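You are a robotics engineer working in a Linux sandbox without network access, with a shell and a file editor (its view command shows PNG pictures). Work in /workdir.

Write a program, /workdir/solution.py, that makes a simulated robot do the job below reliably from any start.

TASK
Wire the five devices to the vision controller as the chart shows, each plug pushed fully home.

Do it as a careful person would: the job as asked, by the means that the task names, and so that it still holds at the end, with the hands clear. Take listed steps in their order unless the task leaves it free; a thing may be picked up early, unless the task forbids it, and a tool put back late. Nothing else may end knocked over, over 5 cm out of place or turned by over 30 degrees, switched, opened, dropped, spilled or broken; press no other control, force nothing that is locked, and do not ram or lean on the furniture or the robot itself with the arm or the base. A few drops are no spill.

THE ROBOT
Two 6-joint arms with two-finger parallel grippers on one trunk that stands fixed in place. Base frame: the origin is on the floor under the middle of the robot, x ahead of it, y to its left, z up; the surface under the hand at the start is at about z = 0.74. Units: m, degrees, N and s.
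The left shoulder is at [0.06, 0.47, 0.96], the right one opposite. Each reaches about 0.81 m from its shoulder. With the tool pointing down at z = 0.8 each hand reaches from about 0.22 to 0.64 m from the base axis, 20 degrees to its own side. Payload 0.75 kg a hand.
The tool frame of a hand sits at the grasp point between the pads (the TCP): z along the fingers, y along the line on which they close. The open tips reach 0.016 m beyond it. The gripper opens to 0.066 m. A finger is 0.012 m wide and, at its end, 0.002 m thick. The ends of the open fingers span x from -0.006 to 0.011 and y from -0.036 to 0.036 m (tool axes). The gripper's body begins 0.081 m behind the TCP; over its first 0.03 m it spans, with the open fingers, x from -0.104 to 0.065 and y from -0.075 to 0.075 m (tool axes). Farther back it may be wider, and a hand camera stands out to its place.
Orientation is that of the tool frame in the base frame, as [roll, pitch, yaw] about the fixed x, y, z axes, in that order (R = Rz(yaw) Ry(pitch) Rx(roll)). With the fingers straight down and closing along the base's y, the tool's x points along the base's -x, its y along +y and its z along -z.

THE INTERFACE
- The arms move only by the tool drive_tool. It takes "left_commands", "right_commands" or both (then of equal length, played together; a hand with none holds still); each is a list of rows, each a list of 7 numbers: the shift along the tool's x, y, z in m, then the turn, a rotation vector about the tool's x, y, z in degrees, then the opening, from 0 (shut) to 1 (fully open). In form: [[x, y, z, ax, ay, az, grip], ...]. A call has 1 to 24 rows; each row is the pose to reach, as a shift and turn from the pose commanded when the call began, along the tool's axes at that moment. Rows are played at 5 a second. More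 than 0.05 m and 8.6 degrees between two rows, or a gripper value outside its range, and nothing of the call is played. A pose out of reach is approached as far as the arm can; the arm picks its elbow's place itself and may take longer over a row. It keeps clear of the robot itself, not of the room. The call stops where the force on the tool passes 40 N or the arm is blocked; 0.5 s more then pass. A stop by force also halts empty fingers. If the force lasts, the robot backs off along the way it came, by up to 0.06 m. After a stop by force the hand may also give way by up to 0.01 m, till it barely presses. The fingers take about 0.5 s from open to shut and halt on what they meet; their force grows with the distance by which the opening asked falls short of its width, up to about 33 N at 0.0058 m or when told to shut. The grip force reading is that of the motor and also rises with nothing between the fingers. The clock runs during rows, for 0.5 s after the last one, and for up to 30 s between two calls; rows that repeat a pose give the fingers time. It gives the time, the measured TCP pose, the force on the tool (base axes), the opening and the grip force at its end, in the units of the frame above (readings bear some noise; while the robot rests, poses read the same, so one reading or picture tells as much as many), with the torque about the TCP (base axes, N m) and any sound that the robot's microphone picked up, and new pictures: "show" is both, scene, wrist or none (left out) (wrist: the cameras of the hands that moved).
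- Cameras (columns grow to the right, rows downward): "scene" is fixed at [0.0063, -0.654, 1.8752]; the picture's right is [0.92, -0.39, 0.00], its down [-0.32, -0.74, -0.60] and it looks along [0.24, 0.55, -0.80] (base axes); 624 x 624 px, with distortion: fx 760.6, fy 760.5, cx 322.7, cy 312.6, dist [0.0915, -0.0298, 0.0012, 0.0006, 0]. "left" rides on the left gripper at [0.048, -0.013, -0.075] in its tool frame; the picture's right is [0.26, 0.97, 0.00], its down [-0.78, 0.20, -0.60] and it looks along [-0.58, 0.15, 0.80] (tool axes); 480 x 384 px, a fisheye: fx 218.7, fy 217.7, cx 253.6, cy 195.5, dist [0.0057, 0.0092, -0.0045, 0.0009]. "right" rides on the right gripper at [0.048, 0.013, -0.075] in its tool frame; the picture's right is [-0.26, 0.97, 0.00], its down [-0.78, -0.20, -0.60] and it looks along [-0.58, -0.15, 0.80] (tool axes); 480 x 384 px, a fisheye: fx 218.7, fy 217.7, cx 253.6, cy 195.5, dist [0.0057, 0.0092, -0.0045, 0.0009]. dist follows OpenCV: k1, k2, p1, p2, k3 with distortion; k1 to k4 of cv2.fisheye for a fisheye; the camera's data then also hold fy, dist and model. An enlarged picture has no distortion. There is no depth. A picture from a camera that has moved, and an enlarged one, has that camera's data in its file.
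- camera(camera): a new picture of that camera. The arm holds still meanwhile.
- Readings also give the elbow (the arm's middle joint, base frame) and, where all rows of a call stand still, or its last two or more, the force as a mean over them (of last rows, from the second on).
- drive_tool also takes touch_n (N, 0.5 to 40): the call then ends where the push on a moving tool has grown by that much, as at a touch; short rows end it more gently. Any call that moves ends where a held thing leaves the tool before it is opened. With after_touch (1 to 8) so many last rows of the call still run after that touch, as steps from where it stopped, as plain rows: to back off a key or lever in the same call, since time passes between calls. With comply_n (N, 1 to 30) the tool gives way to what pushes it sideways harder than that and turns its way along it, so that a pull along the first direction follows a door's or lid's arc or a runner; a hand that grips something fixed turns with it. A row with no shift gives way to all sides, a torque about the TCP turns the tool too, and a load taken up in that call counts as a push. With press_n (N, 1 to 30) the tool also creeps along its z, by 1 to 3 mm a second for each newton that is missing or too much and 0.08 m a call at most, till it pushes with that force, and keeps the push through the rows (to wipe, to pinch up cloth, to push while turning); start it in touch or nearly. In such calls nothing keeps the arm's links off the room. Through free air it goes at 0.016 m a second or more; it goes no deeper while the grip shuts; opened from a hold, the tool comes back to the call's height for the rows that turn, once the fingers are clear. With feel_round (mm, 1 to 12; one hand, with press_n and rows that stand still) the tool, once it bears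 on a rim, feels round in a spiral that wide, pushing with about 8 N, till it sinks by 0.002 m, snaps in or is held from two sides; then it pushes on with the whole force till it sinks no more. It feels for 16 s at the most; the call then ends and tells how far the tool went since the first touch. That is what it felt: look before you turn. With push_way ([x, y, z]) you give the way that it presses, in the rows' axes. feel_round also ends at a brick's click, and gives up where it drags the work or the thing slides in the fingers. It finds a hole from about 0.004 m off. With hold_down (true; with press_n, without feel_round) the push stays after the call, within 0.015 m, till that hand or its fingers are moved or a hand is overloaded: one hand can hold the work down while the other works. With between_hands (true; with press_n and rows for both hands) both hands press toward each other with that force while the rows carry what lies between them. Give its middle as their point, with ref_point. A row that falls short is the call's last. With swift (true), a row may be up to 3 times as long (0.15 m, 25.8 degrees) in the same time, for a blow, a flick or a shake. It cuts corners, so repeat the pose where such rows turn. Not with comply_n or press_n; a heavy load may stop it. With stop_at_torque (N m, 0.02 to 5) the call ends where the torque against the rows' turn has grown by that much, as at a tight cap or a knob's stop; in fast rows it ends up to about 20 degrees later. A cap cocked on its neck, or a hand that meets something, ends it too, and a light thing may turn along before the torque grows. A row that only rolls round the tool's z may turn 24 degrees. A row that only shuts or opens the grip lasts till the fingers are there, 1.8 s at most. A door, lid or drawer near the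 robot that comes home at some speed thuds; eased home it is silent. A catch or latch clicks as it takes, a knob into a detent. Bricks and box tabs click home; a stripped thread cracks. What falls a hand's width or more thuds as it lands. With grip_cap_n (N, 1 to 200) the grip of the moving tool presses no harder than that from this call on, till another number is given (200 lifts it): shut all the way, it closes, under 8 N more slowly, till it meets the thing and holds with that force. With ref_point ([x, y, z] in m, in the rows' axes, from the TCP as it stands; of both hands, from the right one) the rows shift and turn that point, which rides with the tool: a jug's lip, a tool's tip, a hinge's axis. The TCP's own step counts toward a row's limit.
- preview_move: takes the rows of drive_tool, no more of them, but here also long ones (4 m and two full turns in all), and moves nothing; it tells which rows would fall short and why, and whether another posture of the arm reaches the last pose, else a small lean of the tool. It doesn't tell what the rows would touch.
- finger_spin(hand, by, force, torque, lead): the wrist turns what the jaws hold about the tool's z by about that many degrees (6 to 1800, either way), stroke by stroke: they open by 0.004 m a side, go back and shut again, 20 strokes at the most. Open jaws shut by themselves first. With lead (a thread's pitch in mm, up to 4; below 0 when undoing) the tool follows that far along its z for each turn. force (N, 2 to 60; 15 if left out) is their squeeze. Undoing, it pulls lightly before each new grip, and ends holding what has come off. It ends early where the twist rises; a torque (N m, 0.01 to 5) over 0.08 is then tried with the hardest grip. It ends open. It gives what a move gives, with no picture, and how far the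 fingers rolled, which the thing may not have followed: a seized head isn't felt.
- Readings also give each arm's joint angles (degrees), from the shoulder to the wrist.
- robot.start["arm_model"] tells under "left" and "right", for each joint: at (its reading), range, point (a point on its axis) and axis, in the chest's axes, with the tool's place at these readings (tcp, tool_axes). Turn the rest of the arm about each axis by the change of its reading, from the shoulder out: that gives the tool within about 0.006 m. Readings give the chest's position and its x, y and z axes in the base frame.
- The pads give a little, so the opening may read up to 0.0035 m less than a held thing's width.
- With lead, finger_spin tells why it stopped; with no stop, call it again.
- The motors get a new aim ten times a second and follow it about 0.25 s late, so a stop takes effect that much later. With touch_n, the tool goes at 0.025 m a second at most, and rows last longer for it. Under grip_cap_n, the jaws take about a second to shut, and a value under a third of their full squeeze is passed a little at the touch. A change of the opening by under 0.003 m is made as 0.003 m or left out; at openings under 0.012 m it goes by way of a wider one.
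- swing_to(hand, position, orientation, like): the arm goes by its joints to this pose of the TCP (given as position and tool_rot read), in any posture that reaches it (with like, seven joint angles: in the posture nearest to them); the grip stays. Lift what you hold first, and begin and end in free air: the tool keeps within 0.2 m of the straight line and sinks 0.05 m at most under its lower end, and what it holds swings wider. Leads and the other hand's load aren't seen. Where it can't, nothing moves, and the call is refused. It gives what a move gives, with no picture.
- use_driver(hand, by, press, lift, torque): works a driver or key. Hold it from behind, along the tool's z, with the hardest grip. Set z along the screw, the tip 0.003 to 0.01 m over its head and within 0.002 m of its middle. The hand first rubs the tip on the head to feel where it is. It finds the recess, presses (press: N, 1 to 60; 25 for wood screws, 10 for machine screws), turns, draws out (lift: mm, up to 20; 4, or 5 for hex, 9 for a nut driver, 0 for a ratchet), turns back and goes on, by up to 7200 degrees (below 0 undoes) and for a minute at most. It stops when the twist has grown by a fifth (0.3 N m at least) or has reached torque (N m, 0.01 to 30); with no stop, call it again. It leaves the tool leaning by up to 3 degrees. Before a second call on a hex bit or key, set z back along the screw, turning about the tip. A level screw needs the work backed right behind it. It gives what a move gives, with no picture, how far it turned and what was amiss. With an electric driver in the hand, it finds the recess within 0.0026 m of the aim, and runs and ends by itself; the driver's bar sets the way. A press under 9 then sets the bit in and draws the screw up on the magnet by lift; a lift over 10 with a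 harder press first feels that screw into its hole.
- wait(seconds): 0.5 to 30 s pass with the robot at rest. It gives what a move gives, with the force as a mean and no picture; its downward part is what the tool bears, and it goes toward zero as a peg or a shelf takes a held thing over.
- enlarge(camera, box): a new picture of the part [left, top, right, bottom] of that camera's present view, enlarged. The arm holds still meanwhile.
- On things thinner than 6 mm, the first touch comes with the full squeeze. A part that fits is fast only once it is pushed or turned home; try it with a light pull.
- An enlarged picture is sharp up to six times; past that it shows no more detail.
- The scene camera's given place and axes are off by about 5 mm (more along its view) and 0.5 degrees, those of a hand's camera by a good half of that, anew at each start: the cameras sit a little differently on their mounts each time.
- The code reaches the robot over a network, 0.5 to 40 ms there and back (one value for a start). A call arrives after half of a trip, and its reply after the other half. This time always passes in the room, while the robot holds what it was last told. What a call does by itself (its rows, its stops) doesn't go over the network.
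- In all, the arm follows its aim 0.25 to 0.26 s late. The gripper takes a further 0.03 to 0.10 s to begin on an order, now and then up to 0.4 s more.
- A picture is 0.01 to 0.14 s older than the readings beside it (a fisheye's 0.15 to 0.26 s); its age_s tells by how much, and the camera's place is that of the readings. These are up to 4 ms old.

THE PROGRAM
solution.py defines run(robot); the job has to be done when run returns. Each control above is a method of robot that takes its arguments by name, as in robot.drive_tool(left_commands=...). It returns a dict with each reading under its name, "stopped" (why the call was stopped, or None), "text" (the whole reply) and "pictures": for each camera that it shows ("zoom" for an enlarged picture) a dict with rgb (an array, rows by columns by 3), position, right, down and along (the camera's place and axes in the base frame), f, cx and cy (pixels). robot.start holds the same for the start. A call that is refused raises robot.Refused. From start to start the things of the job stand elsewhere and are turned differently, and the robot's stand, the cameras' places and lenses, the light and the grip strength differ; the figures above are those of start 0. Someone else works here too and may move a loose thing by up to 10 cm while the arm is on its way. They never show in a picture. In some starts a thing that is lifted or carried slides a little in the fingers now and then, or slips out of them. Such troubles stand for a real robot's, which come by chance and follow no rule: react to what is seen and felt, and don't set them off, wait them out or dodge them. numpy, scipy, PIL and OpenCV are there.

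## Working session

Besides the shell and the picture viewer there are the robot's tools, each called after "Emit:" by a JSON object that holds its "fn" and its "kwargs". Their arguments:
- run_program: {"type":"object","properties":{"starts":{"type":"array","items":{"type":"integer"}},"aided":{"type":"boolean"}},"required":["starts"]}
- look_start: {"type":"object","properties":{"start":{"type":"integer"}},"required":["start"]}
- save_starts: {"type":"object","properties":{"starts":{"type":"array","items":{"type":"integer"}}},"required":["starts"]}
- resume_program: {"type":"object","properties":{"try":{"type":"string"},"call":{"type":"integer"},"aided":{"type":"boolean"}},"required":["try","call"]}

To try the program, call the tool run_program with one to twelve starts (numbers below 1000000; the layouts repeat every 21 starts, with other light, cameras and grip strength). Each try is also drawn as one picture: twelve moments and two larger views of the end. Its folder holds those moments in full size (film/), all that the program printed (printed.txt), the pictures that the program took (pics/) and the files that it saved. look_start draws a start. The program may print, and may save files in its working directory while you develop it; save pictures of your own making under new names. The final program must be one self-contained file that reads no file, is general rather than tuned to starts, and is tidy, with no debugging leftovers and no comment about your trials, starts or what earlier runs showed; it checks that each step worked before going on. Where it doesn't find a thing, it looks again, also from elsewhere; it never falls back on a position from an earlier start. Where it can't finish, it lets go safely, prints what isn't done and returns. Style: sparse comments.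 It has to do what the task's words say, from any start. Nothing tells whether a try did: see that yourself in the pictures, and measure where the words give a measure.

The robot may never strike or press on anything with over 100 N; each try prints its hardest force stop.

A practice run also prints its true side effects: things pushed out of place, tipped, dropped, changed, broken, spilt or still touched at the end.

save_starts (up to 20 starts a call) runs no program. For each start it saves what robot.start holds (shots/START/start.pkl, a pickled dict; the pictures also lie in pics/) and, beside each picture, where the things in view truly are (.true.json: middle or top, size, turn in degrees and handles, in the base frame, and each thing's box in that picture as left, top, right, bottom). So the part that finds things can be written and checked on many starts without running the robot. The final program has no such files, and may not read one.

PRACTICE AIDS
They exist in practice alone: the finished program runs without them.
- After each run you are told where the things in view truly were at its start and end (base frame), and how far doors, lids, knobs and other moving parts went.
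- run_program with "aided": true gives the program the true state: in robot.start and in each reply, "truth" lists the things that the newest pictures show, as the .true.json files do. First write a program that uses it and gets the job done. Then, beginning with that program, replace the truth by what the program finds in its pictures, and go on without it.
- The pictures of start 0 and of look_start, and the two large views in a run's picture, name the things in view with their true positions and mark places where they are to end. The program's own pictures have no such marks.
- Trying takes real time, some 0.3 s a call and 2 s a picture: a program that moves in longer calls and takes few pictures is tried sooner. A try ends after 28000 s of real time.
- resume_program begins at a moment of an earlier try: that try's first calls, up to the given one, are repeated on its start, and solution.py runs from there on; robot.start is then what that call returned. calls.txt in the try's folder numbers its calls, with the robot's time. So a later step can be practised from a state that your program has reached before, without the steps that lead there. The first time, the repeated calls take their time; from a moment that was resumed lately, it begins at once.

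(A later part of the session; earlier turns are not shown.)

```bash
cd /workdir; cat src/70_plugging.py
```

```text
# ---------------------------------------------------------------- finding, picking and laying plugs

HOVER = 0.05
SPARE = 0.009
LIFT = 0.004
FRONT, REAR = 0.003, 0.023
ROLLED = 15 * DEG


def stature(shape, roll):
    return shape.height * abs(np.cos(roll)) + shape.width * abs(np.sin(roll))


def grasp(shape, pitch, lean=0.0, back=0.016, roll=0.0):
    """The tool's pose in the level frame of a plug or a cord that lies on the table."""
    T = shift(-back) @ tool_axes(pitch, 0, lean) @ frame(None, -PAD)
    lowest = place(T, np.concatenate(fingers(shape.width + SPARE)))[:, 2].min()
    return shift(z=max(0, 0.5 * MM - stature(shape, roll) / 2 - lowest)) @ T


def above(T, height):
    """The tool raised in the plane of its pads."""
    y = T[:3, 1]
    return frame(None, height * unit([0, 0, 1] - y[2] * y)) @ T


def strain(q):
    return 10.0 if ease(q) <= 0 else 2 * np.exp(-ease(q) / (8 * DEG))


def leaning(lean):
    """The cost of a sideways lean; a steep one may push the thing away."""
    return 3.5 * abs(lean) + 25 * max(0, abs(lean) - 20 * DEG)


def squared(held):
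    """The pose that the closing pads give a plug: midway between them and square to them."""
    x, y = unit(held[:3, 0] * [1, 0, 1]), [0, 1, 0]
    return frame(np.c_[x, y, np.cross(x, y)], held[:3, 3] * [1, 0, 1])


def roll_in_hand(kind, held, width):
    """The roll of a plug between the pads, from its pose before they closed and from their width."""
    roll = -wrap(2 * np.arctan2(held[1, 2], held[1, 1])) / 2
    if not kind.round and width < (kind.width + kind.height) / 2 - 1.2 * MM:
        return np.pi / 2
    if kind.round or np.cos(4 * roll) > -0.5 and -0.002 < width - kind.width < 0.001:
        return 0.0
    return np.copysign(max(abs(roll), 20 * DEG), roll)


def about(kind, R):
    return frame(None, kind.middle) @ R @ frame(None, -kind.middle)


def flat(P, kind):
    return level(P @ frame(None, kind.middle)) @ frame(None, -kind.middle)


def fit_plug(arm, pic, kind, P, prior, reaches=(16, 8, 5, 3, 3), covers=()):
    """A plug's pose from its outline, and the share of the outline that was seen."""
    T, _, share = fit_outline(pic, inv(arm.camera) @ P, prior, plug_outline(pic, kind, [*arm.finger_covers(pic), *covers]),
                              lambda v: likeness(v, kind.colour, arm.wood), reaches)
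    return arm.camera @ T, share


def fit_lying(arm, pic, kind, P):
    """The same for a plug on the table, which its cord may have rolled or tilted."""
    def fit(roll, tilt, slack):
        guess = shift(z=0.012 * np.sin(tilt) + np.sin(roll) ** 2 * (kind.width - kind.height) / 2) @ P
        Q, share = fit_plug(arm, pic, kind, guess @ about(kind, turn(1, tilt) @ turn(0, roll)),
                            spread(0.004, np.array([slack, slack, 8]) * DEG), (16, 10, 6, 4, 3, 3))
        return Q, share - 0.02 * (roll != 0) - 0.02 * (tilt != 0)

    fits = [fit(roll * DEG, 0, 7) for roll in ([0] if kind.round else [0, 90])]
    if max(share for _, share in fits) < 0.9:
        rolls = [0] if kind.round else [0, 30, -30, 60, -60, 90]
        fits += [fit(roll * DEG, tilt * DEG, 15) for roll in rolls for tilt in (0, 18)]
    Q, share = max(fits, key=lambda f: f[1])
    show_plug(arm, pic, kind, Q)  #D
    log('lying', [round(float(f[1]), 2) for f in fits[:2]], share, lie(Q))  #D
    return Q, share


class Handle:
    """A place to take a loose end by: its plug or boot, `back` behind the front and `lift` higher than usual, or its cord."""

    def __init__(self, end, at, shape, back=0.0, lift=0.0, along=0.0):
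        self.end, self.at, self.shape, self.back, self.lift, self.along = end, at, shape, back, lift, along
        self.point, self.style, self.body = place(at, [-back, 0, 0]), (shape, lift), shape is end.kind
        self.near = end if shape is CORD else end.close_up
        self.roll, self.rolled = self.near.roll * self.body, abs(end.close_up.roll) > ROLLED

    def tool(self, pitch, lean):
        return shift(z=self.lift) @ grasp(self.shape, pitch, lean, self.back, self.roll)

    def pose(self, pitch, lean):
        """The tool's pose in the room, where nothing lies lower than on the table."""
        return shift(z=max(0, TABLE + self.shape.height / 2 - self.at[2, 3])) @ self.at @ self.tool(pitch, lean)

    def leans(self):
        """The sideways leans at which both fingers still get down beside it."""
        depth = self.shape.height - self.lift - (0.0015 if self.shape.round else 0.0055)
        most = np.arcsin(depth / (self.shape.width + SPARE)) if self.body else (45 if self.shape is BOOT else 25) * DEG
        most += 10 * DEG * (self.body and self.rolled and not self.lift)
        return [a for a in np.arange(-40, 41, 10) * DEG if abs(a) <= most]

    def skew(self, lean):
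        """The cost of a lean: the pads had best meet a pair of faces squarely."""
        return leaning(lean) + 1.5 * abs(np.sin(2 * (lean - self.roll))) * self.body

    def hindrance(self):
        """The share of the place for the fingers that other leads take up."""
        half, floor = self.shape.width / 2, max(TABLE, self.at[2, 3] - 0.008)
        span = -self.back - 0.008, -self.back + 0.008
        across = self.near.share(self.at, span, half - MM, floor + self.shape.height)
        if self.lift:
            return across
        strand = any(abs(i * CORD_STEP - self.along) > 0.03 and np.linalg.norm((F[:3, 3] - self.point)[:2]) < half + 0.011
                     for i, F in enumerate(self.near.cord))
        return max(across, 0.15 * strand, self.near.share(self.at, span, half + 0.007, floor + CORD_RADIUS))

    def overhang(self, z):
        """The same for cords that hang at this height, which only a view from high above can tell."""
        at = self.at if self.shape is CORD else self.end.plug
        return self.end.share(at, (-self.back - 0.008, -self.back + 0.008), self.shape.width / 2 + 0.007, z)

    def covered(self):
        """Whether something lies across the plug ahead of the fingers."""
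        return self.shape is CORD or self.near.share(self.at, (-self.back, self.end.kind.tip), 0.004, TABLE + self.shape.height) > 0.06

    def tows(self):
        """Whether the plug trails over the table instead of coming up with the hand."""
        return self.along > 0.06 or not self.end.seen

    def forward(self):
        """1 where the handle's x points to the plug, else -1."""
        return np.sign(self.at[:3, 0] @ self.end.cord[int(self.along / CORD_STEP)][:3, 0]) if self.shape is CORD else 1


class Bench(Cell):
    """The loose ends on the table."""

    def __init__(self, robot):
        super().__init__(robot)
        self.failed, self.phantoms, self.close_ups, self.steps = [], [], [], dict.fromkeys(KINDS, 0)

    def seats(self, kind):
        return [self.socket(y) for y, k in self.seated.items() if k is kind]

    def overlook(self, y, opening=0.0):
        for arm in self.arms.values():
            self.park(arm)
            if opening:
                arm.grip(opening, rows=2)
        return [View(arm, arm.look([0.33, y * SIDE[arm.hand], TABLE], (210, 180)), self.rig) for arm in self.arms.values()]

    def loose_ends(self, kind):
        """Looks over the table for the ends of this lead that aren't plugged in."""
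        seats, views, found = self.seats(kind), [], []
        for y, opening in ((0.17, 0), (0.42, 0.066)):
            for view in self.overlook(y, opening):
                views.append(view)
                found += [(score - 0.3 * abs(P[1, 3] - view.eye[1]), P, view) for score, P in view.plugs(kind, seats)
                          if score > 0.5 + 0.15 * sum(apart(P, Q, kind) < 0.012 for Q in self.phantoms)]
            found = distinct(found, kind)[:2 - len(seats)]
            if sum(f[0] > 0.6 for f in found) == 2 - len(seats):
                break
        ends = [End(kind, sorted(views, key=lambda v: v is not view), P, score=score) for score, P, view in found]
        for end, (P, close_up) in product(ends, self.close_ups):
            if close_up.kind is kind and apart(P, end.plug, kind) < 0.008:
                end.closer = close_up
        if len(ends) + len(seats) < 2:
            ends += self.hidden_end(kind, views, [end.plug for end in ends] + seats)
        show_table(self, views, ends)  #D
        log('ends', kind.colour, *['%.2f' % f[0] for f in found], *[(e.seen, fmt(lie(e.plug)[[0, 1, 5]]), len(e.cord)) for e in ends])  #D
        return ends

    def cord_starts(self, kind, views, plugs):
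        """Ways to begin following a cord, best first: behind a known plug, else where the cord shows best."""
        for P, back, aside in product(plugs, (0.006, 0.025), (0, 0.01, -0.01)):
            boot = place(P, [-kind.length - back, aside, 0])
            order = sorted(views, key=lambda v: abs(v.eye[1] - boot[1]) + (v.read(v.open, boot[None, None]).item() < 0.9))
            yield order, order[0].ground(order[0].pixels(boot), CORD_Z), [heading(P) + np.pi]
        grid = table_grid((0.2, -0.6), (self.rig[0, 3] - 0.02, 0.6), 2 * MM, CORD_Z)
        seen = cv2.blur(look_up(views, [view.colours[kind.colour] for view in views], grid), (3, 3))
        yield views, grid[np.unravel_index(seen.argmax(), seen.shape)], np.arange(6) * 60 * DEG

    def hidden_end(self, kind, views, plugs):
        """Follows the cord to where it goes out of sight."""
        for order, start, angles in self.cord_starts(kind, views, plugs):
            cord = max((trace(order, kind.colour, start, angle, kind.reach, 0.05) for angle in angles), key=len)
            cord = [F @ turn(2, np.pi) for F in cord[::-1]]
            if len(cord) > 12 and all(np.linalg.norm((cord[0] - P)[:2, 3]) > 0.05 for P in self.seats(kind)):
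                return [End(kind, order, cord[0], cord)]
        return []

    def handles(self, end):
        """The places by which this end can be taken, each with a cost."""
        kind, handles = end.kind, []
        if end.seen:
            at = flat(end.close_up.plug, kind)
            handles += [(cost, Handle(end, at, kind, back, lift)) for cost, back, lift in (
                (0, 0.016, 0), (0.6, 0.021, 0), (1, 0.011, 0), (1, REAR, 0), (2, FRONT, 0),
                (1.5, 0.016, LIFT), (2, REAR, LIFT), (2, 0.009, LIFT))]
            handles.append((2.5, Handle(end, at, BOOT, kind.length + 0.009)))
        for i in range(3, min(len(end.cord), 70), 2):
            handles += [(3 + 0.12 * i + k / 3, Handle(end, end.cord[i] @ turn(2, k * np.pi), CORD, along=i * CORD_STEP)) for k in (0, 1)]
        costs = []
        for cost, handle in handles:
            hindrance = self.hindrance(handle)
            misses = [np.linalg.norm(handle.point - point) for style, point in self.failed if style == handle.style]
            handle.clear = hindrance < 0.06 + self.daring(kind)
            cost += 40 * hindrance + 2 * (not handle.clear) + sum(4 * (d < 0.007) + 1.0 * (d < 0.02) for d in misses)
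            costs.append((cost, handle))
        return costs

    def hindrance(self, handle):
        """How much is in the fingers' way, counting cords that hang down from their sockets."""
        x, y, _ = place(inv(self.rig), handle.point)
        hanging = 0.045 * ramp(x, -0.19, -0.06) * any(abs(y - seat) < 0.03 - 0.5 * x for seat in self.seated)
        return max([handle.hindrance()] + [handle.overhang(TABLE + z) for z in np.arange(0.012, hanging, 0.008)])

    def daring(self, kind):
        """The longer a lead has resisted, the more may be in the way."""
        return 0.015 * max(0, self.steps[kind.colour] - 5)

    def is_free(self, handle):
        log('hindrance', handle.back, handle.hindrance())  #D
        return handle.hindrance() < 0.08 + self.daring(handle.end.kind)

    def can_pick(self, arm, T, width):
        return all(self.reaches(arm, above(T, z), width + SPARE) for z in (0, HOVER))

    def easiest(self, handle, choices):
        """Of these choices (cost, arm, pitch, lean, ...), the cheapest with which the handle can be reached."""
        options = []
        for cost, arm, pitch, lean, *rest in choices:
            T = handle.pose(pitch, lean)
            q = arm.posture(T)
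            if ease(q) > 0:
                options.append((cost + strain(q), T, arm, pitch, lean, *rest))
        options.sort(key=lambda o: o[0])
        return next(((o[0], *o[2:]) for o in options if self.can_pick(o[2], o[1], handle.shape.width)), None)

    def hover(self, arm, T, width):
        return self.travel(arm, T, width + SPARE, step=0.048)

    def find_plug(self, arm, handle, pitch, lean):
        """The handle as it shows from just above, if the plug is still there and clear."""
        if not self.hover(arm, above(handle.pose(pitch, lean), HOVER), handle.shape.width):
            return None
        kind, P, view = handle.end.kind, handle.at, View(arm, arm.look(handle.point, 160), self.rig)
        middle = place(P, kind.middle)[:2]
        found = [Q for _, Q in view.plugs(kind, self.seats(kind), middle - 0.035, middle + 0.035)
                 if apart(P, Q, kind) < 0.025 and abs(wrap(heading(Q) - heading(P))) < 35 * DEG]
        P, share = fit_lying(arm, view.pic, kind, (found + [P])[0])
        if share < (0.35 if found else 0.6):
            log('gone')  #D
            self.phantoms.append(handle.end.plug)
            return None
        end = End(kind, [view], P)
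        self.close_ups.append((handle.end.plug, end))
        if abs(end.roll) > ROLLED and handle.near is handle.end:
            log('ROLLED', end.roll / DEG)  #D
            return None
        for back in [handle.back] + [0.016, 0.021] * (FRONT < handle.back < REAR):
            seen = Handle(end, flat(P, kind), handle.shape, back, handle.lift)
            if self.is_free(seen):
                return seen
        log('blocked')  #D
        show('blocked', view.pic, mask=end.images[0])  #D
        return None

    def spot_cord(self, arm, end, F, G, hover, low, high):
        """Where two views show the cord that seemed to be at F, between these heights over it on the first line of sight."""
        T, ray, views = above(F @ G, hover), end.line_of_sight(F[:3, 3]), []
        if not self.reaches(arm, T, CORD.width + SPARE, 0) or not self.hover(arm, T, CORD.width):
            return None, None
        asides = [T @ shift(0, y * SIDE[arm.hand]) for y in (-0.028, 0.028, -0.018, 0.018)]
        for aside in [A for A in asides if self.reaches(arm, A, CORD.width + SPARE)][:1] + [None]:
            views.append(View(arm, arm.look(F[:3, 3] + ray * (low + high) / 3, 160 + 80 * (hover > HOVER)), self.rig))
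            if aside is not None:
                arm.move(aside)
        across = np.arange(-4, 4.1, 0.5) * MM
        profile = np.where(np.abs(across) < CORD_RADIUS, 1 / 9, -0.5 / 8)
        line = np.stack(np.meshgrid(np.arange(-10, 11, 5) * MM, across, 0.0, indexing='ij'), -1).reshape(-1, 3)
        ys, zs = (v.reshape(-1, 1) for v in np.meshgrid(np.arange(-20, 20.1, 0.5) * MM, np.linspace(low, high, 47)))
        spots, best = ys * [0, 1, 0] + zs * (ray @ F[:3, :3]), (0.45, None)
        for yaw in np.arange(-40, 41, 5) * DEG:
            X = place(F, spots)[:, None] + line @ (F @ turn(2, yaw))[:3, :3].T
            score = sum(view.read(view.colours[end.kind.colour], X).reshape(len(spots), 5, -1).mean(1) @ profile for view in views) / 2
            score -= (10 * np.abs(ys) + 0.12 * np.abs(zs) / high).ravel() + 0.2 * abs(yaw)
            if score.max() > best[0]:
                best = score.max(), F @ frame(None, spots[score.argmax()]) @ turn(2, yaw)
        if best[1] is None: log('gone'); show('nocord', views[0].pic)  #D
        else: log('cord', best[0], lie(inv(F) @ best[1])); show('cord', views[0].pic, (views[0].back @ best[1], [CORD.body]))  #D
        return best[1], views[0]

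    def find_cord(self, arm, handle, pitch, lean):
        """The handle as it shows from just above, if the cord is still there, on the table or over it, and clear."""
        end, G = handle.end, handle.tool(pitch, lean)
        F, view = self.spot_cord(arm, end, handle.at, G, HOVER, -0.006, 0.04)
        if F is None:
            F, view = self.spot_cord(arm, end, handle.at, G, 3 * HOVER, 0.02, 0.12)
            if F is not None:
                F, view = self.spot_cord(arm, end, F, G, HOVER, -0.015, 0.015)
        if F is None:
            return None
        piece = [F @ shift(x) for x in np.arange(-3, 4) * CORD_STEP]
        seen = Handle(End(end.kind, [view], F @ shift(0.2), piece), F, CORD, along=0.015)
        if not self.is_free(seen): log('blocked')  #D
        return seen if self.is_free(seen) else None

    def pick(self, arm, handle, pitch, lean):
        """Takes hold of the handle; returns it as found, its frame in the tool and the plug's roll in that frame, or None."""
        shape, kind = handle.shape, handle.end.kind
        seen = (self.find_cord if shape is CORD else self.find_plug)(arm, handle, pitch, lean)
        if seen is None:
            return None
        F, G = seen.at, seen.tool(pitch, lean)
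        if not self.reaches(arm, seen.pose(pitch, lean), shape.width + SPARE, -0.002):
            log('cannot reach')  #D
            return None
        arm.move(above(F @ G, 0.016), step=0.02)
        if shape is CORD:
            P, G = F, shift(z=-2 * MM) @ above(G, -np.clip(F[2, 3] - CORD_Z, 0, 0.006))
        else:
            pic = arm.look(place(F, kind.middle), 120)
            P, share = fit_lying(arm, pic, kind, F)
            keep('close', arm, pic, kind, P)  #D
            if share < 0.35:
                log('gone')  #D
                return None
            F = flat(P, kind)
        arm.move(F @ G, step=0.008, learn=0)
        self.close_ups = []
        log('down', lie(arm.pose)[:3] - lie(F @ G)[:3], arm.force)  #D
        sink = SPARE / (2 if handle.body else 1) * abs(np.sin(lean))
        if (arm.pose - F @ G)[2, 3] < (0.005 if handle.body else 0.008) and arm.play([shift(z=-sink) @ arm.command] * 3, 0):
            log('grip', arm.width * 1000)  #D
            if not handle.body and 0.0013 < arm.width < shape.width + (0.009 if shape is BOOT else 0.002):
                return seen, inv(arm.pose) @ P, 0.0
            if handle.body and -0.0033 < arm.width - kind.height < (0.002 if kind.round else np.hypot(kind.width, kind.height) - MM - kind.height):
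                log('inhand', roll_in_hand(kind, inv(arm.pose) @ P, arm.width) / DEG)  #D
                return seen, squared(inv(arm.pose) @ P), roll_in_hand(kind, inv(arm.pose) @ P, arm.width)
        show('badgrip', arm.look(handle.point, 120))  #D
        self.let_go(arm, shape)
        return None

    def let_go(self, arm, shape):
        arm.grip(max(arm.width, shape.width) + SPARE, rows=2)
        arm.move(above(arm.pose, 0.03) @ shift(z=-0.015), step=0.015, hold=0, learn=0)

    def spots(self, z):
        return table_grid((0.27, -0.48), (self.rig[0, 3] - 0.09, 0.561), 0.015, z).reshape(-1, 3)

    def carried(self, handle):
        """Where a plug that comes up with the hand would stay put: (cost, its pose, the handle's)."""
        P, anchor = level(handle.end.plug), handle.end.behind(handle.along + 0.16)
        drawn, hold = P[:3, 3] - anchor, inv(P) @ handle.at
        for X in self.spots(P[2, 3]):
            way, far = X - anchor, np.linalg.norm(X - P[:3, 3])
            swing = wrap(np.arctan2(way[1], way[0]) - np.arctan2(drawn[1], drawn[0]))
            cost = 3 * far + 0.7 * abs(swing) + 15 * max(0, np.linalg.norm(drawn) - np.linalg.norm(way))
            for a in np.array([0, -20, 20] if far > 0.03 else []) * DEG:
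                Z = frame(None, X) @ turn(2, heading(P) + swing + a)
                yield cost + 0.7 * abs(a), Z, Z @ hold

    def towed(self, handle):
        """The same for a plug that trails behind the hand."""
        end, back = handle.end, turn(2, np.pi * (handle.forward() < 0))
        trailing = handle.along + (0.036 if end.seen else max(0.08, end.kind.reach - len(end.cord) * CORD_STEP))
        for X in self.spots(CORD_Z):
            way = end.plug[:3, 3] - X
            if np.linalg.norm(way) > handle.along + 0.08:
                F = frame(None, X) @ turn(2, np.arctan2(way[1], way[0]))
                Z = F @ shift(trailing)
                cost = 1 + 2 * np.linalg.norm(X - handle.point) + 12 * max(0, trailing + 0.04 - np.linalg.norm(way))
                yield cost + 15 * min(0.15, max(0, 0.26 - Z[0, 3])), Z, F @ back

    def resting_place(self, arm, handle, held, takers, other):
        """Where to lay a held end so that it lies free, on its side of the other end, for a hand that serves its socket."""
        end, kind = handle.end, handle.end.kind
        seats, side = [S[:3, 3] for S in self.seats(kind)], SIDE[takers[0][1].hand]
        # A cord that seems to run straight to the seated plug was followed onto the wrong strand at a crossing.
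        short = not end.seen or handle.along > 0 and any(np.linalg.norm(end.cord[-1][:3, 3] - S) < 0.09 for S in seats)
        tether = (len(end.cord) * CORD_STEP - 0.02 if short else kind.reach - 0.06) - handle.along
        failed = np.array([point for _, point in self.failed] + [np.zeros(3)])
        places = []
        for cost, Z, F in self.towed(handle) if handle.tows() else self.carried(handle):
            X = Z[:3, 3]
            cost += (5 if handle.tows() else 20) * max(0, 0.08 - side * X[1])
            cost += 15 * np.clip(0.3 - X[0], 0, 0.04) + 0.5 * min(4, np.sum(np.linalg.norm(failed - X, axis=1) < 0.06))
            if other and other.seen:
                cost += min(4, 60 * max(0, 0.03 - np.sign(end.offside(other, end.plug[:3, 3])) * end.offside(other, X)))
                cost += 10 * max(0, np.linalg.norm(X - other.plug[:3, 3]) - 0.28) + 10 * end.endangers(other, X)
            if all(np.linalg.norm(F[:3, 3] - S) < tether for S in seats):
                places.append((cost, Z, F @ inv(held)))
        best, footprint = (30, None), table_grid((-0.04, -0.02), (0.013, 0.0201), 0.002, 0)
        for cost, Z, T in sorted(places, key=lambda p: p[0]):
            if cost > best[0]:
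                break
            cost += strain(arm.posture(T)) / 2
            if end.seen and cost < best[0]:
                cost += 30 * end.clutter(place(shift(z=CORD_Z - Z[2, 3]) @ Z, footprint), 0.03)
            for a in () if handle.tows() else (-15 * DEG, 15 * DEG):
                if cost < best[0]:
                    cost += min(strain(taker.posture(Z @ turn(2, a) @ grasp(kind, pitch))) for _, taker, pitch, _ in takers[:3]) / 3
            if cost < best[0] and self.can_pick(arm, T, handle.shape.width):
                best = cost, T
        return best

    def hoisting(self, arm, handle):
        """Poses that draw a hanging end back onto the table: level at first, then up over the seated plug and down to one side."""
        kind, grip, poses = handle.end.kind, handle.point, []
        pivot = ([place(S, [-0.04, 0, 0]) for S in self.seats(kind)] + [np.array([self.rig[0, 3] - 0.04, grip[1], SOCKET_Z])])[0]
        radius, azimuth = np.linalg.norm((grip - pivot)[:2]) - 0.015, np.arctan2(*(grip - pivot)[1::-1])
        swing = wrap(np.pi + np.sign(DEVICES[kind.device]) * 60 * DEG - azimuth)
        for far, rise, share in ((0.75, 8, 0), (0.5, 15, 0), (0.3, 45, 0), (0.6, 72, 0), (1, 88, 0.5),
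                                 (1, 65, 1), (1, 42, 1), (1, 20, 1), (1, -5, 1)):
            X = pivot + far * radius * (turn(2, azimuth + share * swing) @ turn(1, -rise * DEG))[:3, 0]
            bearing = turn(2, np.arctan2(*(X - shoulder(arm.hand))[1::-1]))
            upright = turn(2, heading(handle.at) + share * swing) @ grasp(CORD, 0, 0, 0)
            choices = [(frame(None, X) @ bearing @ turn(1, -tilt) @ inv(bearing) @ upright, tilt) for tilt in np.arange(0, 61, 10) * DEG]
            choices = [(strain(arm.posture(T)) + tilt, T) for T, tilt in choices if self.reaches(arm, T, CORD.width + SPARE)]
            poses += [min(choices, key=lambda c: c[0])[1]] if choices else []
        return poses

    def lay(self, arm, shape, T):
        """Lays what the hand holds down with the tool at T; a cord is let go clear of the table."""
        T = shift(z=0.006 if shape in (CORD, BOOT) else 0) @ T
        if arm.width > 0.001 and self.travel(arm, shift(z=0.025) @ T, step=0.025):
            arm.move(shift(z=MM) @ T, step=0.008, learn=0)
        log('lay', lie(T), arm.width * 1000)  #D
        self.let_go(arm, shape)
```

```bash
cd /workdir; cat src/80_job.py
```

```text
# ---------------------------------------------------------------- plugging in

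# newtons, and degrees by which the plug is rocked
PUSHES = ((6, 0), (10, 0), (13, 0), (16, 0), (19, 0), (22, 0), (22, 1.5), (22, -1.5), (25, 0), (25, 2), (25, -2), (28, 0))


class Plugging(Handover):

    def align(self, arm, kind, held, y, belief):
        """Looks between the fingers: corrects the arm's pose by the lettering and the plug's by its outline."""
        pic = arm.look((place(self.rig, [0, y, 0.016]) + place(arm.pose @ held, kind.middle)) / 2, 140)
        guess = inv(self.rig) @ arm.camera
        if belief is None:
            prior = spread(0.003, 0.5 * DEG)
        else:
            step = inv(guess) @ belief[0]
            drift = spread(0.2 * MM + 0.015 * np.linalg.norm(step[:3, 3]), 0.1 * DEG)
            prior = np.linalg.inv(adjoint(step) @ np.linalg.inv(belief[1]) @ adjoint(step).T + np.linalg.inv(drift))
        camera, info, good = fit_face([pic], guess, prior, (0.006, 0.002, 0.0012))
        before = arm.pose @ held @ shift(kind.tip)  #D
        arm.stands_at(self.rig @ camera)
        log('face', len(good), (arm.pose @ held @ shift(kind.tip) - before)[:3, 3] * 1000)  #D
        return self.refit(arm, pic, kind, held), (camera, prior + info)

    def refit(self, arm, pic, kind, held):
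        """The plug's pose in the fingers, or None where it doesn't show there."""
        if not arm.holds(kind):
            return None
        close = spread((0.002, 0.0005, 0.0015), np.array([2, 4, 1]) * DEG)
        wide = spread((0.004, 0.0007, 0.003), np.array([3, 10, 2]) * DEG)
        fits = [fit_plug(arm, pic, kind, arm.pose @ held, close, (12, 8, 5, 3, 3))]
        for angles in ((-10, 10), (-25, 25, -40, 40)):
            if max(share for _, share in fits) < 0.7:
                guesses = [frame(None, PAD) @ turn(1, a * DEG) @ frame(None, -PAD) @ held @ shift(x)
                           for x in (-0.003, 0.003) for a in angles]
                fits += [fit_plug(arm, pic, kind, arm.pose @ guess, wide, (24, 16, 8, 5, 3, 3)) for guess in guesses]
        P, share = max(fits, key=lambda f: f[1])
        show_plug(arm, pic, kind, P)  #D
        log('held', share, inv(held) @ inv(arm.pose) @ P)  #D
        return inv(arm.pose) @ P if share > 0.4 else None

    def at(self, kind, held, y, roll, depth, up=0.0):
        """The tool's pose with the held plug's tip that deep in the socket at y."""
        return self.socket(y) @ shift(depth - kind.tip, 0, up) @ turn(0, roll) @ inv(held)

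    def tip(self, arm, kind, held, y):
        """Where the held plug's tip is in the frame of the socket at y."""
        return place(inv(self.socket(y)) @ arm.pose @ held, [kind.tip, 0, 0])

    def push(self, arm, T, nose, newtons, way=None):
        """Heads for T, ready to bear that force on the nose along the sockets' axis; the waist gives 6.3 N m at most."""
        q = arm.posture(T)
        if q is None:
            return False
        along, across = self.rig[:3, 0] @ jacobian(arm.hand, q, nose), self.rig[:3, 1] @ jacobian(arm.hand, q, nose)
        sideways = (np.clip(newtons * along[0], -6.3, 6.3) - newtons * along[0]) / across[0]
        return arm.follow([q], step=0.012, torque=newtons * along + sideways * across, way=way, learn=0)

    def press_home(self, arm, kind, held, y, roll, way=None, most=28):
        """Pushes a plug that has entered its socket harder and harder until it snaps in."""
        heard, nose = len(self.heard), place(held, [kind.tip / 2, 0, 0])
        for newtons, rock in PUSHES:
            depth = min(self.tip(arm, kind, held, y)[0] + 0.004, kind.tip + MM)
            T = self.socket(y) @ turn(2, rock * DEG) @ inv(self.socket(y)) @ self.at(kind, held, y, roll, depth)
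            moved = self.push(arm, T, nose, newtons, way)
            log('push', newtons, lie(inv(self.socket(y)) @ arm.pose @ held @ shift(kind.tip)), arm.force)  #D
            astray = np.linalg.norm(self.tip(arm, kind, held, y)[1:]) > 0.004
            if not moved or astray or 'snap' in self.heard[heard:] or newtons >= most or np.linalg.norm(arm.force) > 37:
                break
        self.push(arm, arm.pose, nose, 5)
        log('relax', self.tip(arm, kind, held, y) * 1000, arm.force)  #D
        return 'snap' in self.heard[heard:]

    def insert(self, arm, kind, held, y, roll):
        """Plugs the held plug into the socket at y; returns whether to leave it there, and the grip on it."""
        belief = None

        def at(depth, up=0.0):
            return self.at(kind, held, y, roll, depth, up)

        def tip():
            return self.tip(arm, kind, held, y)

        def look():
            nonlocal held, belief
            found, belief = self.align(arm, kind, held, y, belief)
            held = held if found is None else found
            return found is not None

        def state(tag): log(tag, lie(inv(self.socket(y)) @ arm.pose @ held @ shift(kind.tip)), 'F', arm.force, 'w', arm.width * 1000)  #D
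        if not self.travel(arm, at(-0.035, 0.02), step=0.025):
            return False, held
        look()
        for attempt in range(4):
            if not arm.holds(kind) or not self.reaches(arm, at(kind.tip), kind.width, 0):
                break
            if attempt or arm.adrift:
                arm.anchor()
            arm.move(at(-0.014, 0.001), step=0.012)
            state('near')  #D
            seen = look()
            way = arm.run_up(at(-0.013), at(-0.005))
            state('at')  #D
            if not (look() or seen and arm.holds(kind)):
                break
            for _ in range(4):
                if np.linalg.norm(tip()[1:]) > 0.45 * MM:
                    way = arm.run_up(at(-0.011), at(-0.003))
                    state('at')  #D
            heard = len(self.heard)
            for depth, newtons in ((0.001, 0), (0.003, 2), (0.005, 4)):
                if tip()[0] < 0.0025:
                    self.push(arm, at(depth), place(held, [kind.tip, 0, 0]), newtons, way)
                    state('touch')  #D
            if tip()[0] < 0.002 and np.linalg.norm(tip()[1:]) < 0.003:
                arm.feel_round(held[:3, 0])
                state('felt')  #D
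            snapped = 'snap' in self.heard[heard:]
            if snapped or tip()[0] > 0.002 and np.linalg.norm(tip()[1:]) < 0.004:
                snapped |= self.press_home(arm, kind, held, y, roll, way, 6 if snapped else 28)
            if not snapped:
                look()
            if snapped or not arm.holds(kind) or tip()[0] > 0.005 and np.linalg.norm(tip()[1:]) < 0.003:
                if not snapped: log('entered')  #D
                return True, held
            state('missed')  #D
            clear = frame(None, -self.rig[:3, 0] * (max(0, tip()[0]) + 0.004)) @ arm.pose
            arm.move(clear, at(-0.02, 0.002), step=0.008, learn=0)
        return False, held

    def seating(self, arm, kind, y, size=170):
        """The plug's pose in the frame of the socket at y, as a picture shows it; None where it shows no plug there."""
        arm.fix = np.eye(4)
        pic = arm.look(place(self.rig, [-0.01, y, 0.003]), size)
        camera, _, good = fit_face([pic], inv(self.rig) @ arm.camera, spread(0.004, 0.7 * DEG), (0.009, 0.003, 0.0012))
        arm.stands_at(self.rig @ camera)
        fits, prior = [], spread((0.004, 0.0007, 0.0007), np.array([3, 4, 5]) * DEG)
        for out, yaw in product((0, kind.tip / 2), (0, 8, -8)):
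            if not fits or max(share for _, share in fits) < 0.8:
                fits.append(fit_plug(arm, pic, kind, self.socket(y) @ turn(2, yaw * DEG) @ shift(-out), prior))
        P, share = max(fits, key=lambda f: f[1])
        show_plug(arm, pic, kind, P)  #D
        log('gap' if size == 170 else 'high', len(good), share, lie(inv(self.socket(y)) @ P))  #D
        return inv(self.socket(y)) @ P if share > 0.45 and len(good) > 2 else None

    def grips(self, kind, y):
        """The ways to serve the socket at y, best first: (cost, arm, pitch, roll about the plug)."""
        grips = []
        for arm in self.arms.values():
            lever = abs(self.socket(y)[1, 3] - shoulder(arm.hand)[1])
            for pitch in np.arange(15, 41, 5) * DEG:
                for roll in np.array([0, -15, -30] if kind.round else [0]) * DEG * SIDE[arm.hand]:
                    poses = [self.socket(y) @ shift(x, 0, z) @ turn(0, roll) @ grasp(kind, pitch) for x, z in ((0.003, 0), (-0.05, 0.02))]
                    if all(self.reaches(arm, T, kind.width + SPARE) for T in poses):
                        cost = sum(strain(arm.posture(T)) for T in poses) + abs(pitch / DEG - 28) / 15 + abs(roll) * 2 + 5 * lever
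                        grips.append((cost, arm, pitch, roll))
        return sorted(grips, key=lambda g: g[0])

    def confirm(self, arm, kind, y, pitch, roll, slack):
        """From just above a plug in its socket: sees that it is home, and pushes it home if it isn't."""
        G, gap = turn(0, roll) @ grasp(kind, pitch), None
        for attempt in range(4):
            S = self.seating(arm, kind, y)
            gap = None if S is None else -S[0, 3]
            if attempt == 3 or gap is not None and gap < slack + 0.25 * MM * attempt:
                break
            if gap is None:
                arm.move(self.socket(y) @ shift(-0.02 - 0.008 * attempt, 0.004 * (-1) ** attempt, 0.045) @ G, opening=0.045)
                continue
            askew = heading(S) * (abs(heading(S)) > 5 * DEG)
            P = self.socket(y) @ shift(-gap) @ turn(2, askew)
            arm.move(shift(z=0.018) @ P @ G, step=0.015, opening=kind.width + SPARE + 0.02 * abs(askew))
            arm.move(P @ G, step=0.008)
            held = squared(inv(arm.pose) @ P)
            arm.grip(0, rows=3)
            if arm.holds(kind):
                self.press_home(arm, kind, held, y, roll, most=13 + 3 * attempt if gap < 0.002 else 28)
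            self.let_go(arm, kind)
        return gap is not None and gap < 0.002

    def revisit(self, kind, y):
        """Goes down to see whether a plug is home in the socket at y."""
        self.seated.pop(y, None)
        _, arm, pitch, roll = self.grips(kind, y)[0]
        arm.fix = np.eye(4)
        self.travel(arm, self.socket(y) @ shift(-0.01, 0, 0.04) @ turn(0, roll) @ grasp(kind, pitch), kind.width + SPARE, 0.88)
        if self.confirm(arm, kind, y, pitch, roll, 0.8 * MM):
            self.seated[y] = kind

    def looks_home(self, kind, y, slack):
        """The same from so high up that the fingers touch no cord, from several sides if in doubt."""
        arm, gaps = self.arms['left' if y > 0 else 'right'], []
        for aside in np.array([0.02, 0.06, -0.02]) * SIDE[arm.hand]:
            arm.fix = np.eye(4)
            poses = [self.socket(y) @ shift(x, aside, 0.105) @ tool_axes(pitch * DEG)
                     for x, pitch in ((-0.045, 20), (-0.045, 30), (-0.06, 10))]
            T = next((T for T in poses if self.reaches(arm, T, 0.045, 0.015)), None)
            S = self.seating(arm, kind, y, 130) if T is not None and self.travel(arm, T, 0.045, 0.88) else None
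            gaps += [] if S is None else [-S[0, 3]]
            if gaps and np.mean(gaps) < slack:
                return True
        return False


# ---------------------------------------------------------------- the job

ORDER = ('white', 'red', 'blue', 'yellow', 'green')


class Errand:
    """A loose end, the socket that it is for, the ways to serve that socket and the cost of doing it first."""

    def __init__(self, job, end, other):
        self.end, self.other, self.cost = end, other, 5 * end.doubt
        sockets = job.free_sockets(end.kind)
        self.y = min(sockets, key=abs)
        if other:
            # The left end goes to the left socket, or the lead would twist; the near socket comes first, to drag it least.
            self.y = max(sockets) if end.offside(other, end.plug[:3, 3]) > 0 else min(sockets)
            self.cost += 4 * (not other.seen) + min(5, 25 * max(0, np.linalg.norm((job.socket(self.y) - other.plug)[:2, 3]) - 0.3))
            self.cost += 14 * end.endangers(other, job.socket(self.y)[:3, 3])
        self.grips = job.grips(end.kind, self.y)
        self.handles = sorted(job.handles(end), key=lambda h: h[0])


class Job(Plugging):

    def free_sockets(self, kind):
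        return [y for y in (DEVICES[kind.device], PORTS[kind.device]) if y not in self.seated]

    def direct(self, errand):
        """The grasps with which the hand that serves the socket takes the plug: (cost, action, its arguments)."""
        for cost, handle in errand.handles:
            suits = handle.back == REAR if handle.rolled else 0.015 < handle.back < 0.022 and not handle.covered()
            if handle.body and handle.clear and suits:
                cost += errand.cost + (1 if handle.rolled else 3 * (handle.lift > 0)) - errand.grips[0][0]
                option = self.easiest(handle, [(cost + c + handle.skew(a), arm, pitch, a, roll)
                                               for c, arm, pitch, roll in errand.grips[:10] for a in handle.leans()])
                if option:
                    yield option[0], self.plug_in, errand, handle, *option[1:]

    def passed(self, errand):
        """The grasps with which the other hand takes the plug by its front to pass it on."""
        for cost, handle in errand.handles:
            if handle.back == FRONT and handle.clear:
                cost += errand.cost + (-1 if handle.rolled else 6) - errand.grips[0][0]
                grips = {g[1].hand: g for g in errand.grips[::-1]}.values()
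                option = self.easiest(handle, [(cost + c + handle.skew(a) + 5 * abs(p + 30 * DEG), self.partner(taker), p, a, pitch)
                                               for c, taker, pitch, _ in grips
                                               for p in np.array([-30, -20, -10]) * DEG for a in handle.leans()])
                if option:
                    yield option[0], self.pass_on, errand, handle, *option[1:]

    def indirect(self, errand, limit):
        """The grasps with which to move an end to a better place, as far as they cost less than the limit."""
        tried = 0
        for cost, handle in errand.handles:
            cost += errand.cost + 2.5 + 3 * handle.rolled + 0.3 * self.steps[handle.end.kind.colour]
            if tried >= 6 or cost + 1 > limit:
                break
            liked = 25 * DEG if handle.body and not handle.lift else 10 * DEG
            pitches = np.array([30, 20, 10, 0, -10, -20][:3 if handle.shape is BOOT else 4 if handle.lift else 6]) * DEG
            for arm in self.arms.values():
                option = self.easiest(handle, [(cost + 2 * abs(p - liked * (abs(a) < 15 * DEG)) + leaning(a), arm, p, a)
                                               for p in pitches for a in handle.leans()])
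                if option and option[0] < limit:
                    tried += 1
                    total, _, pitch, lean = option
                    if handle.end.hangs:
                        goal = self.hoisting(arm, handle)
                        action, price = self.hoist, 2 * (9 - len(goal)) + sum(strain(arm.posture(T)) for T in goal) / 3
                    else:
                        held = inv(handle.tool(pitch, lean * (not handle.body)))
                        price, T = self.resting_place(arm, handle, held, errand.grips, errand.other)
                        action, goal = self.relocate, [] if T is None else T @ held
                    log('option', arm.hand, errand.y, total, price, handle.back, handle.along)  #D
                    if len(goal) and total + price < limit:
                        limit = total + price
                        yield limit, action, errand, handle, arm, pitch, lean, goal

    def put_back(self, errand, handle, arm, held, roll=0.0):
        arm.fix = np.eye(4)
        T = self.resting_place(arm, handle, held, errand.grips, errand.other)[1]
        self.lay(arm, handle.shape, shift(z=0.004 * (roll != 0)) @ (handle.at @ inv(held) if T is None else T))

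    def lift(self, arm, handle):
        """Raises what the hand holds, first drawing it out from under whatever lies across it."""
        if handle.covered() and not handle.tows():
            out = frame(None, -0.04 * handle.forward() * handle.at[:3, 0] + [0, 0, 0.01]) @ arm.pose
            if self.reaches(arm, out, handle.shape.width):
                arm.move(above(arm.pose, 0.008), out, step=0.012, hold=0, learn=0)
        arm.move(above(arm.pose, 0.035), step=0.012, hold=0, learn=0)

    def deliver(self, errand, handle, arm, held, pitch, roll):
        kind, y = handle.shape, errand.y
        entered, held = self.insert(arm, kind, held, y, roll)
        if arm.holds(kind) and not entered:
            self.put_back(errand, handle, arm, held)
            return False
        self.let_go(arm, kind)
        if entered and self.confirm(arm, kind, y, pitch, roll, 1.3 * MM):
            self.seated[y], self.steps[kind.colour] = kind, 0
        return y in self.seated

    def relay(self, errand, handle, giver, held, rolled, pitch):
        """Passes a plug that is held by its front to the hand that plugs it in."""
        kind, taker = handle.shape, self.partner(giver)
        sides = range(0, 360, 90 if kind.round else 180)
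        taken = self.hand_over(giver, held @ turn(0, rolled), taker, kind, pitch, (REAR, REAR + 0.003), sides)
        if taken is None:
            self.put_back(errand, handle, giver, held, rolled)
            return False
        return self.deliver(errand, handle, taker, taken, pitch, 0.0)

    def plug_in(self, errand, handle, arm, pitch, lean, roll):
        log('PLUG', handle.shape.colour, arm.hand, errand.y, lie(handle.at)[[0, 1, 5]], (handle.back, handle.lift), np.array([pitch, lean, roll, handle.roll]) / DEG)  #D
        taken, helper = self.pick(arm, handle, pitch, lean), self.partner(arm)
        if taken is None:
            return False
        seen, held, rolled = taken
        if rolled and seen.back < REAR:
            self.let_go(arm, handle.shape)
            seen.end.roll = rolled
            self.close_ups.append((handle.end.plug, seen.end))
            return False
        self.lift(arm, seen)
        if not rolled:
            return self.deliver(errand, handle, arm, held, pitch, roll)
        taken = self.hand_over(arm, held @ turn(0, rolled), helper, handle.shape, -25 * DEG, (FRONT, FRONT - 0.002), (90, 270))
        if taken is None:
            self.put_back(errand, handle, arm, held, rolled)
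            return False
        return self.relay(errand, handle, helper, taken, np.pi / 2, pitch)

    def pass_on(self, errand, handle, giver, pitch, lean, taker_pitch):
        log('PASS', handle.shape.colour, giver.hand, errand.y, lie(handle.at)[[0, 1, 5]], (handle.back, handle.lift), np.array([pitch, lean, handle.roll, taker_pitch]) / DEG)  #D
        taken = self.pick(giver, handle, pitch, lean)
        if taken is None:
            return False
        self.lift(giver, taken[0])
        return self.relay(errand, handle, giver, *taken[1:], taker_pitch)

    def relocate(self, errand, handle, arm, pitch, lean, F):
        log('MOVE', handle.end.kind.colour, arm.hand, errand.y, lie(handle.at)[[0, 1, 5]], ('tow' if handle.tows() else 'cord') + ' %.3f' % handle.along if handle.shape is CORD else (round(handle.back, 3), handle.lift), np.array([pitch, lean]) / DEG, 'to', lie(F)[[0, 1, 5]])  #D
        taken = self.pick(arm, handle, pitch, lean)
        if taken is None:
            return False
        seen, held, rolled = taken
        self.lift(arm, handle if handle.shape is CORD else seen)
        T = shift(z=0.004 * (rolled != 0)) @ F @ (inv(held) if handle.body else handle.tool(pitch, lean))
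        if self.reaches(arm, shift(z=0.005) @ T, handle.shape.width + SPARE, 0):
            self.lay(arm, handle.shape, T)
        else:
            self.put_back(errand, handle, arm, held, rolled)
        return True

    def hoist(self, errand, handle, arm, pitch, lean, poses):
        log('MOVE', handle.end.kind.colour, arm.hand, errand.y, lie(handle.at)[[0, 1, 5]], 'hoist %.3f' % handle.along, np.array([pitch, lean]) / DEG, len(poses), 'to', lie(poses[-1])[[0, 1, 2]])  #D
        if self.pick(arm, handle, pitch, lean) is None:
            return False
        arm.move(above(arm.pose, 0.03), step=0.012, hold=0, learn=0)
        if not any(arm.move(*poses, step=0.015, learn=0) for _ in range(2)):
            arm.move(poses[-1], step=0.015, learn=0)
        log('lay', lie(arm.pose), arm.width * 1000)  #D
        self.let_go(arm, CORD)
        return True

    def step(self, kind):
        """One move toward this lead's plugs being home."""
        ends = self.loose_ends(kind)
        for y in self.free_sockets(kind):
            if any(end.shows_at(self.socket(y)) for end in ends):
                log('in socket', y)  #D
                self.revisit(kind, y)
                if y in self.seated:
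                    return
        errands = [Errand(self, end, next((e for e in ends if e is not end), None)) for end in ends]
        errands = sorted((errand for errand in errands if errand.grips), key=lambda e: e.cost)
        plans = [plan for errand in errands for plan in (*self.direct(errand), *self.passed(errand))]
        for errand in errands:
            plans += self.indirect(errand, min([plan[0] for plan in plans] + [100]))
        log('errands', *[(e.y, round(float(e.cost), 1)) for e in errands], *['%.1f' % p[0] + p[1].__name__[0] for p in plans])  #D
        if not plans: log('NO PLAN')  #D
        if plans:
            _, action, errand, handle, *how = min(plans, key=lambda plan: plan[0])
            known, blind = len(self.close_ups), handle.near is handle.end
            # A first close look that only changes the plan isn't a failure.
            if not action(errand, handle, *how) and not (blind and len(self.close_ups) > known):
                self.failed.append((handle.style, handle.point))

    def stand_down(self):
        """Lays down whatever a hand still holds and raises both hands."""
        for arm in self.arms.values():
            if arm.opening == 0 and arm.width > 0.002:
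                x, _, z = place(arm.pose, PAD)
                back = shift(min(0, self.rig[0, 3] - 0.1 - x)) @ arm.pose
                arm.move(back, shift(z=TABLE + 0.01 - z) @ back, step=0.012, learn=0)
                arm.grip(arm.width + SPARE, rows=2)
            self.park(arm)

    def check_all(self, slack):
        """Looks at all plugs that are in and sees to those in doubt; returns whether there was none."""
        self.heard = ''
        doubtful = [(y, kind) for y, kind in sorted(self.seated.items()) if not self.looks_home(kind, y, slack)]
        for y, kind in doubtful:
            self.revisit(kind, y)
        return not doubtful

    def work(self):
        checks = 0
        for _ in range(150):
            pending = [KINDS[c] for c in ORDER if self.free_sockets(KINDS[c]) and self.steps[c] < 30]
            if 'pop' in self.heard:
                self.check_all(1.2 * MM)
            elif pending:
                kind, checks = min(pending, key=lambda k: self.steps[k.colour] // 12), 0
                checkpoint(self, kind.colour)  #D
                self.steps[kind.colour] += 1
                try:
                    self.step(kind)
                except self.robot.Refused as refusal:
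                    print('Refused:', refusal)
                    self.stand_down()
            elif checks == 3 or self.check_all((0.9 + 0.3 * checks) * MM) and 'pop' not in self.heard:
                break
            else:
                checks += 1

    def undone(self):
        return [f'{kind.colour} lead to the {name} {kind.device} socket' for kind in KINDS.values()
                for name, sockets in (("device's", DEVICES), ("controller's", PORTS)) if sockets[kind.device] not in self.seated]


def run(robot):
    job = Job(robot)
    try:
        if job.set_up():
            job.work()
    finally:
        job.stand_down()
        print('Not done: ' + '; '.join(job.undone()) if job.undone() else 'All ten plugs are home.')
        log('SEATED', len(job.seated), job.steps)  #D
        checkpoint(job, 'end')  #D
        show_table(job, job.overlook(0.17), [])  #D
```

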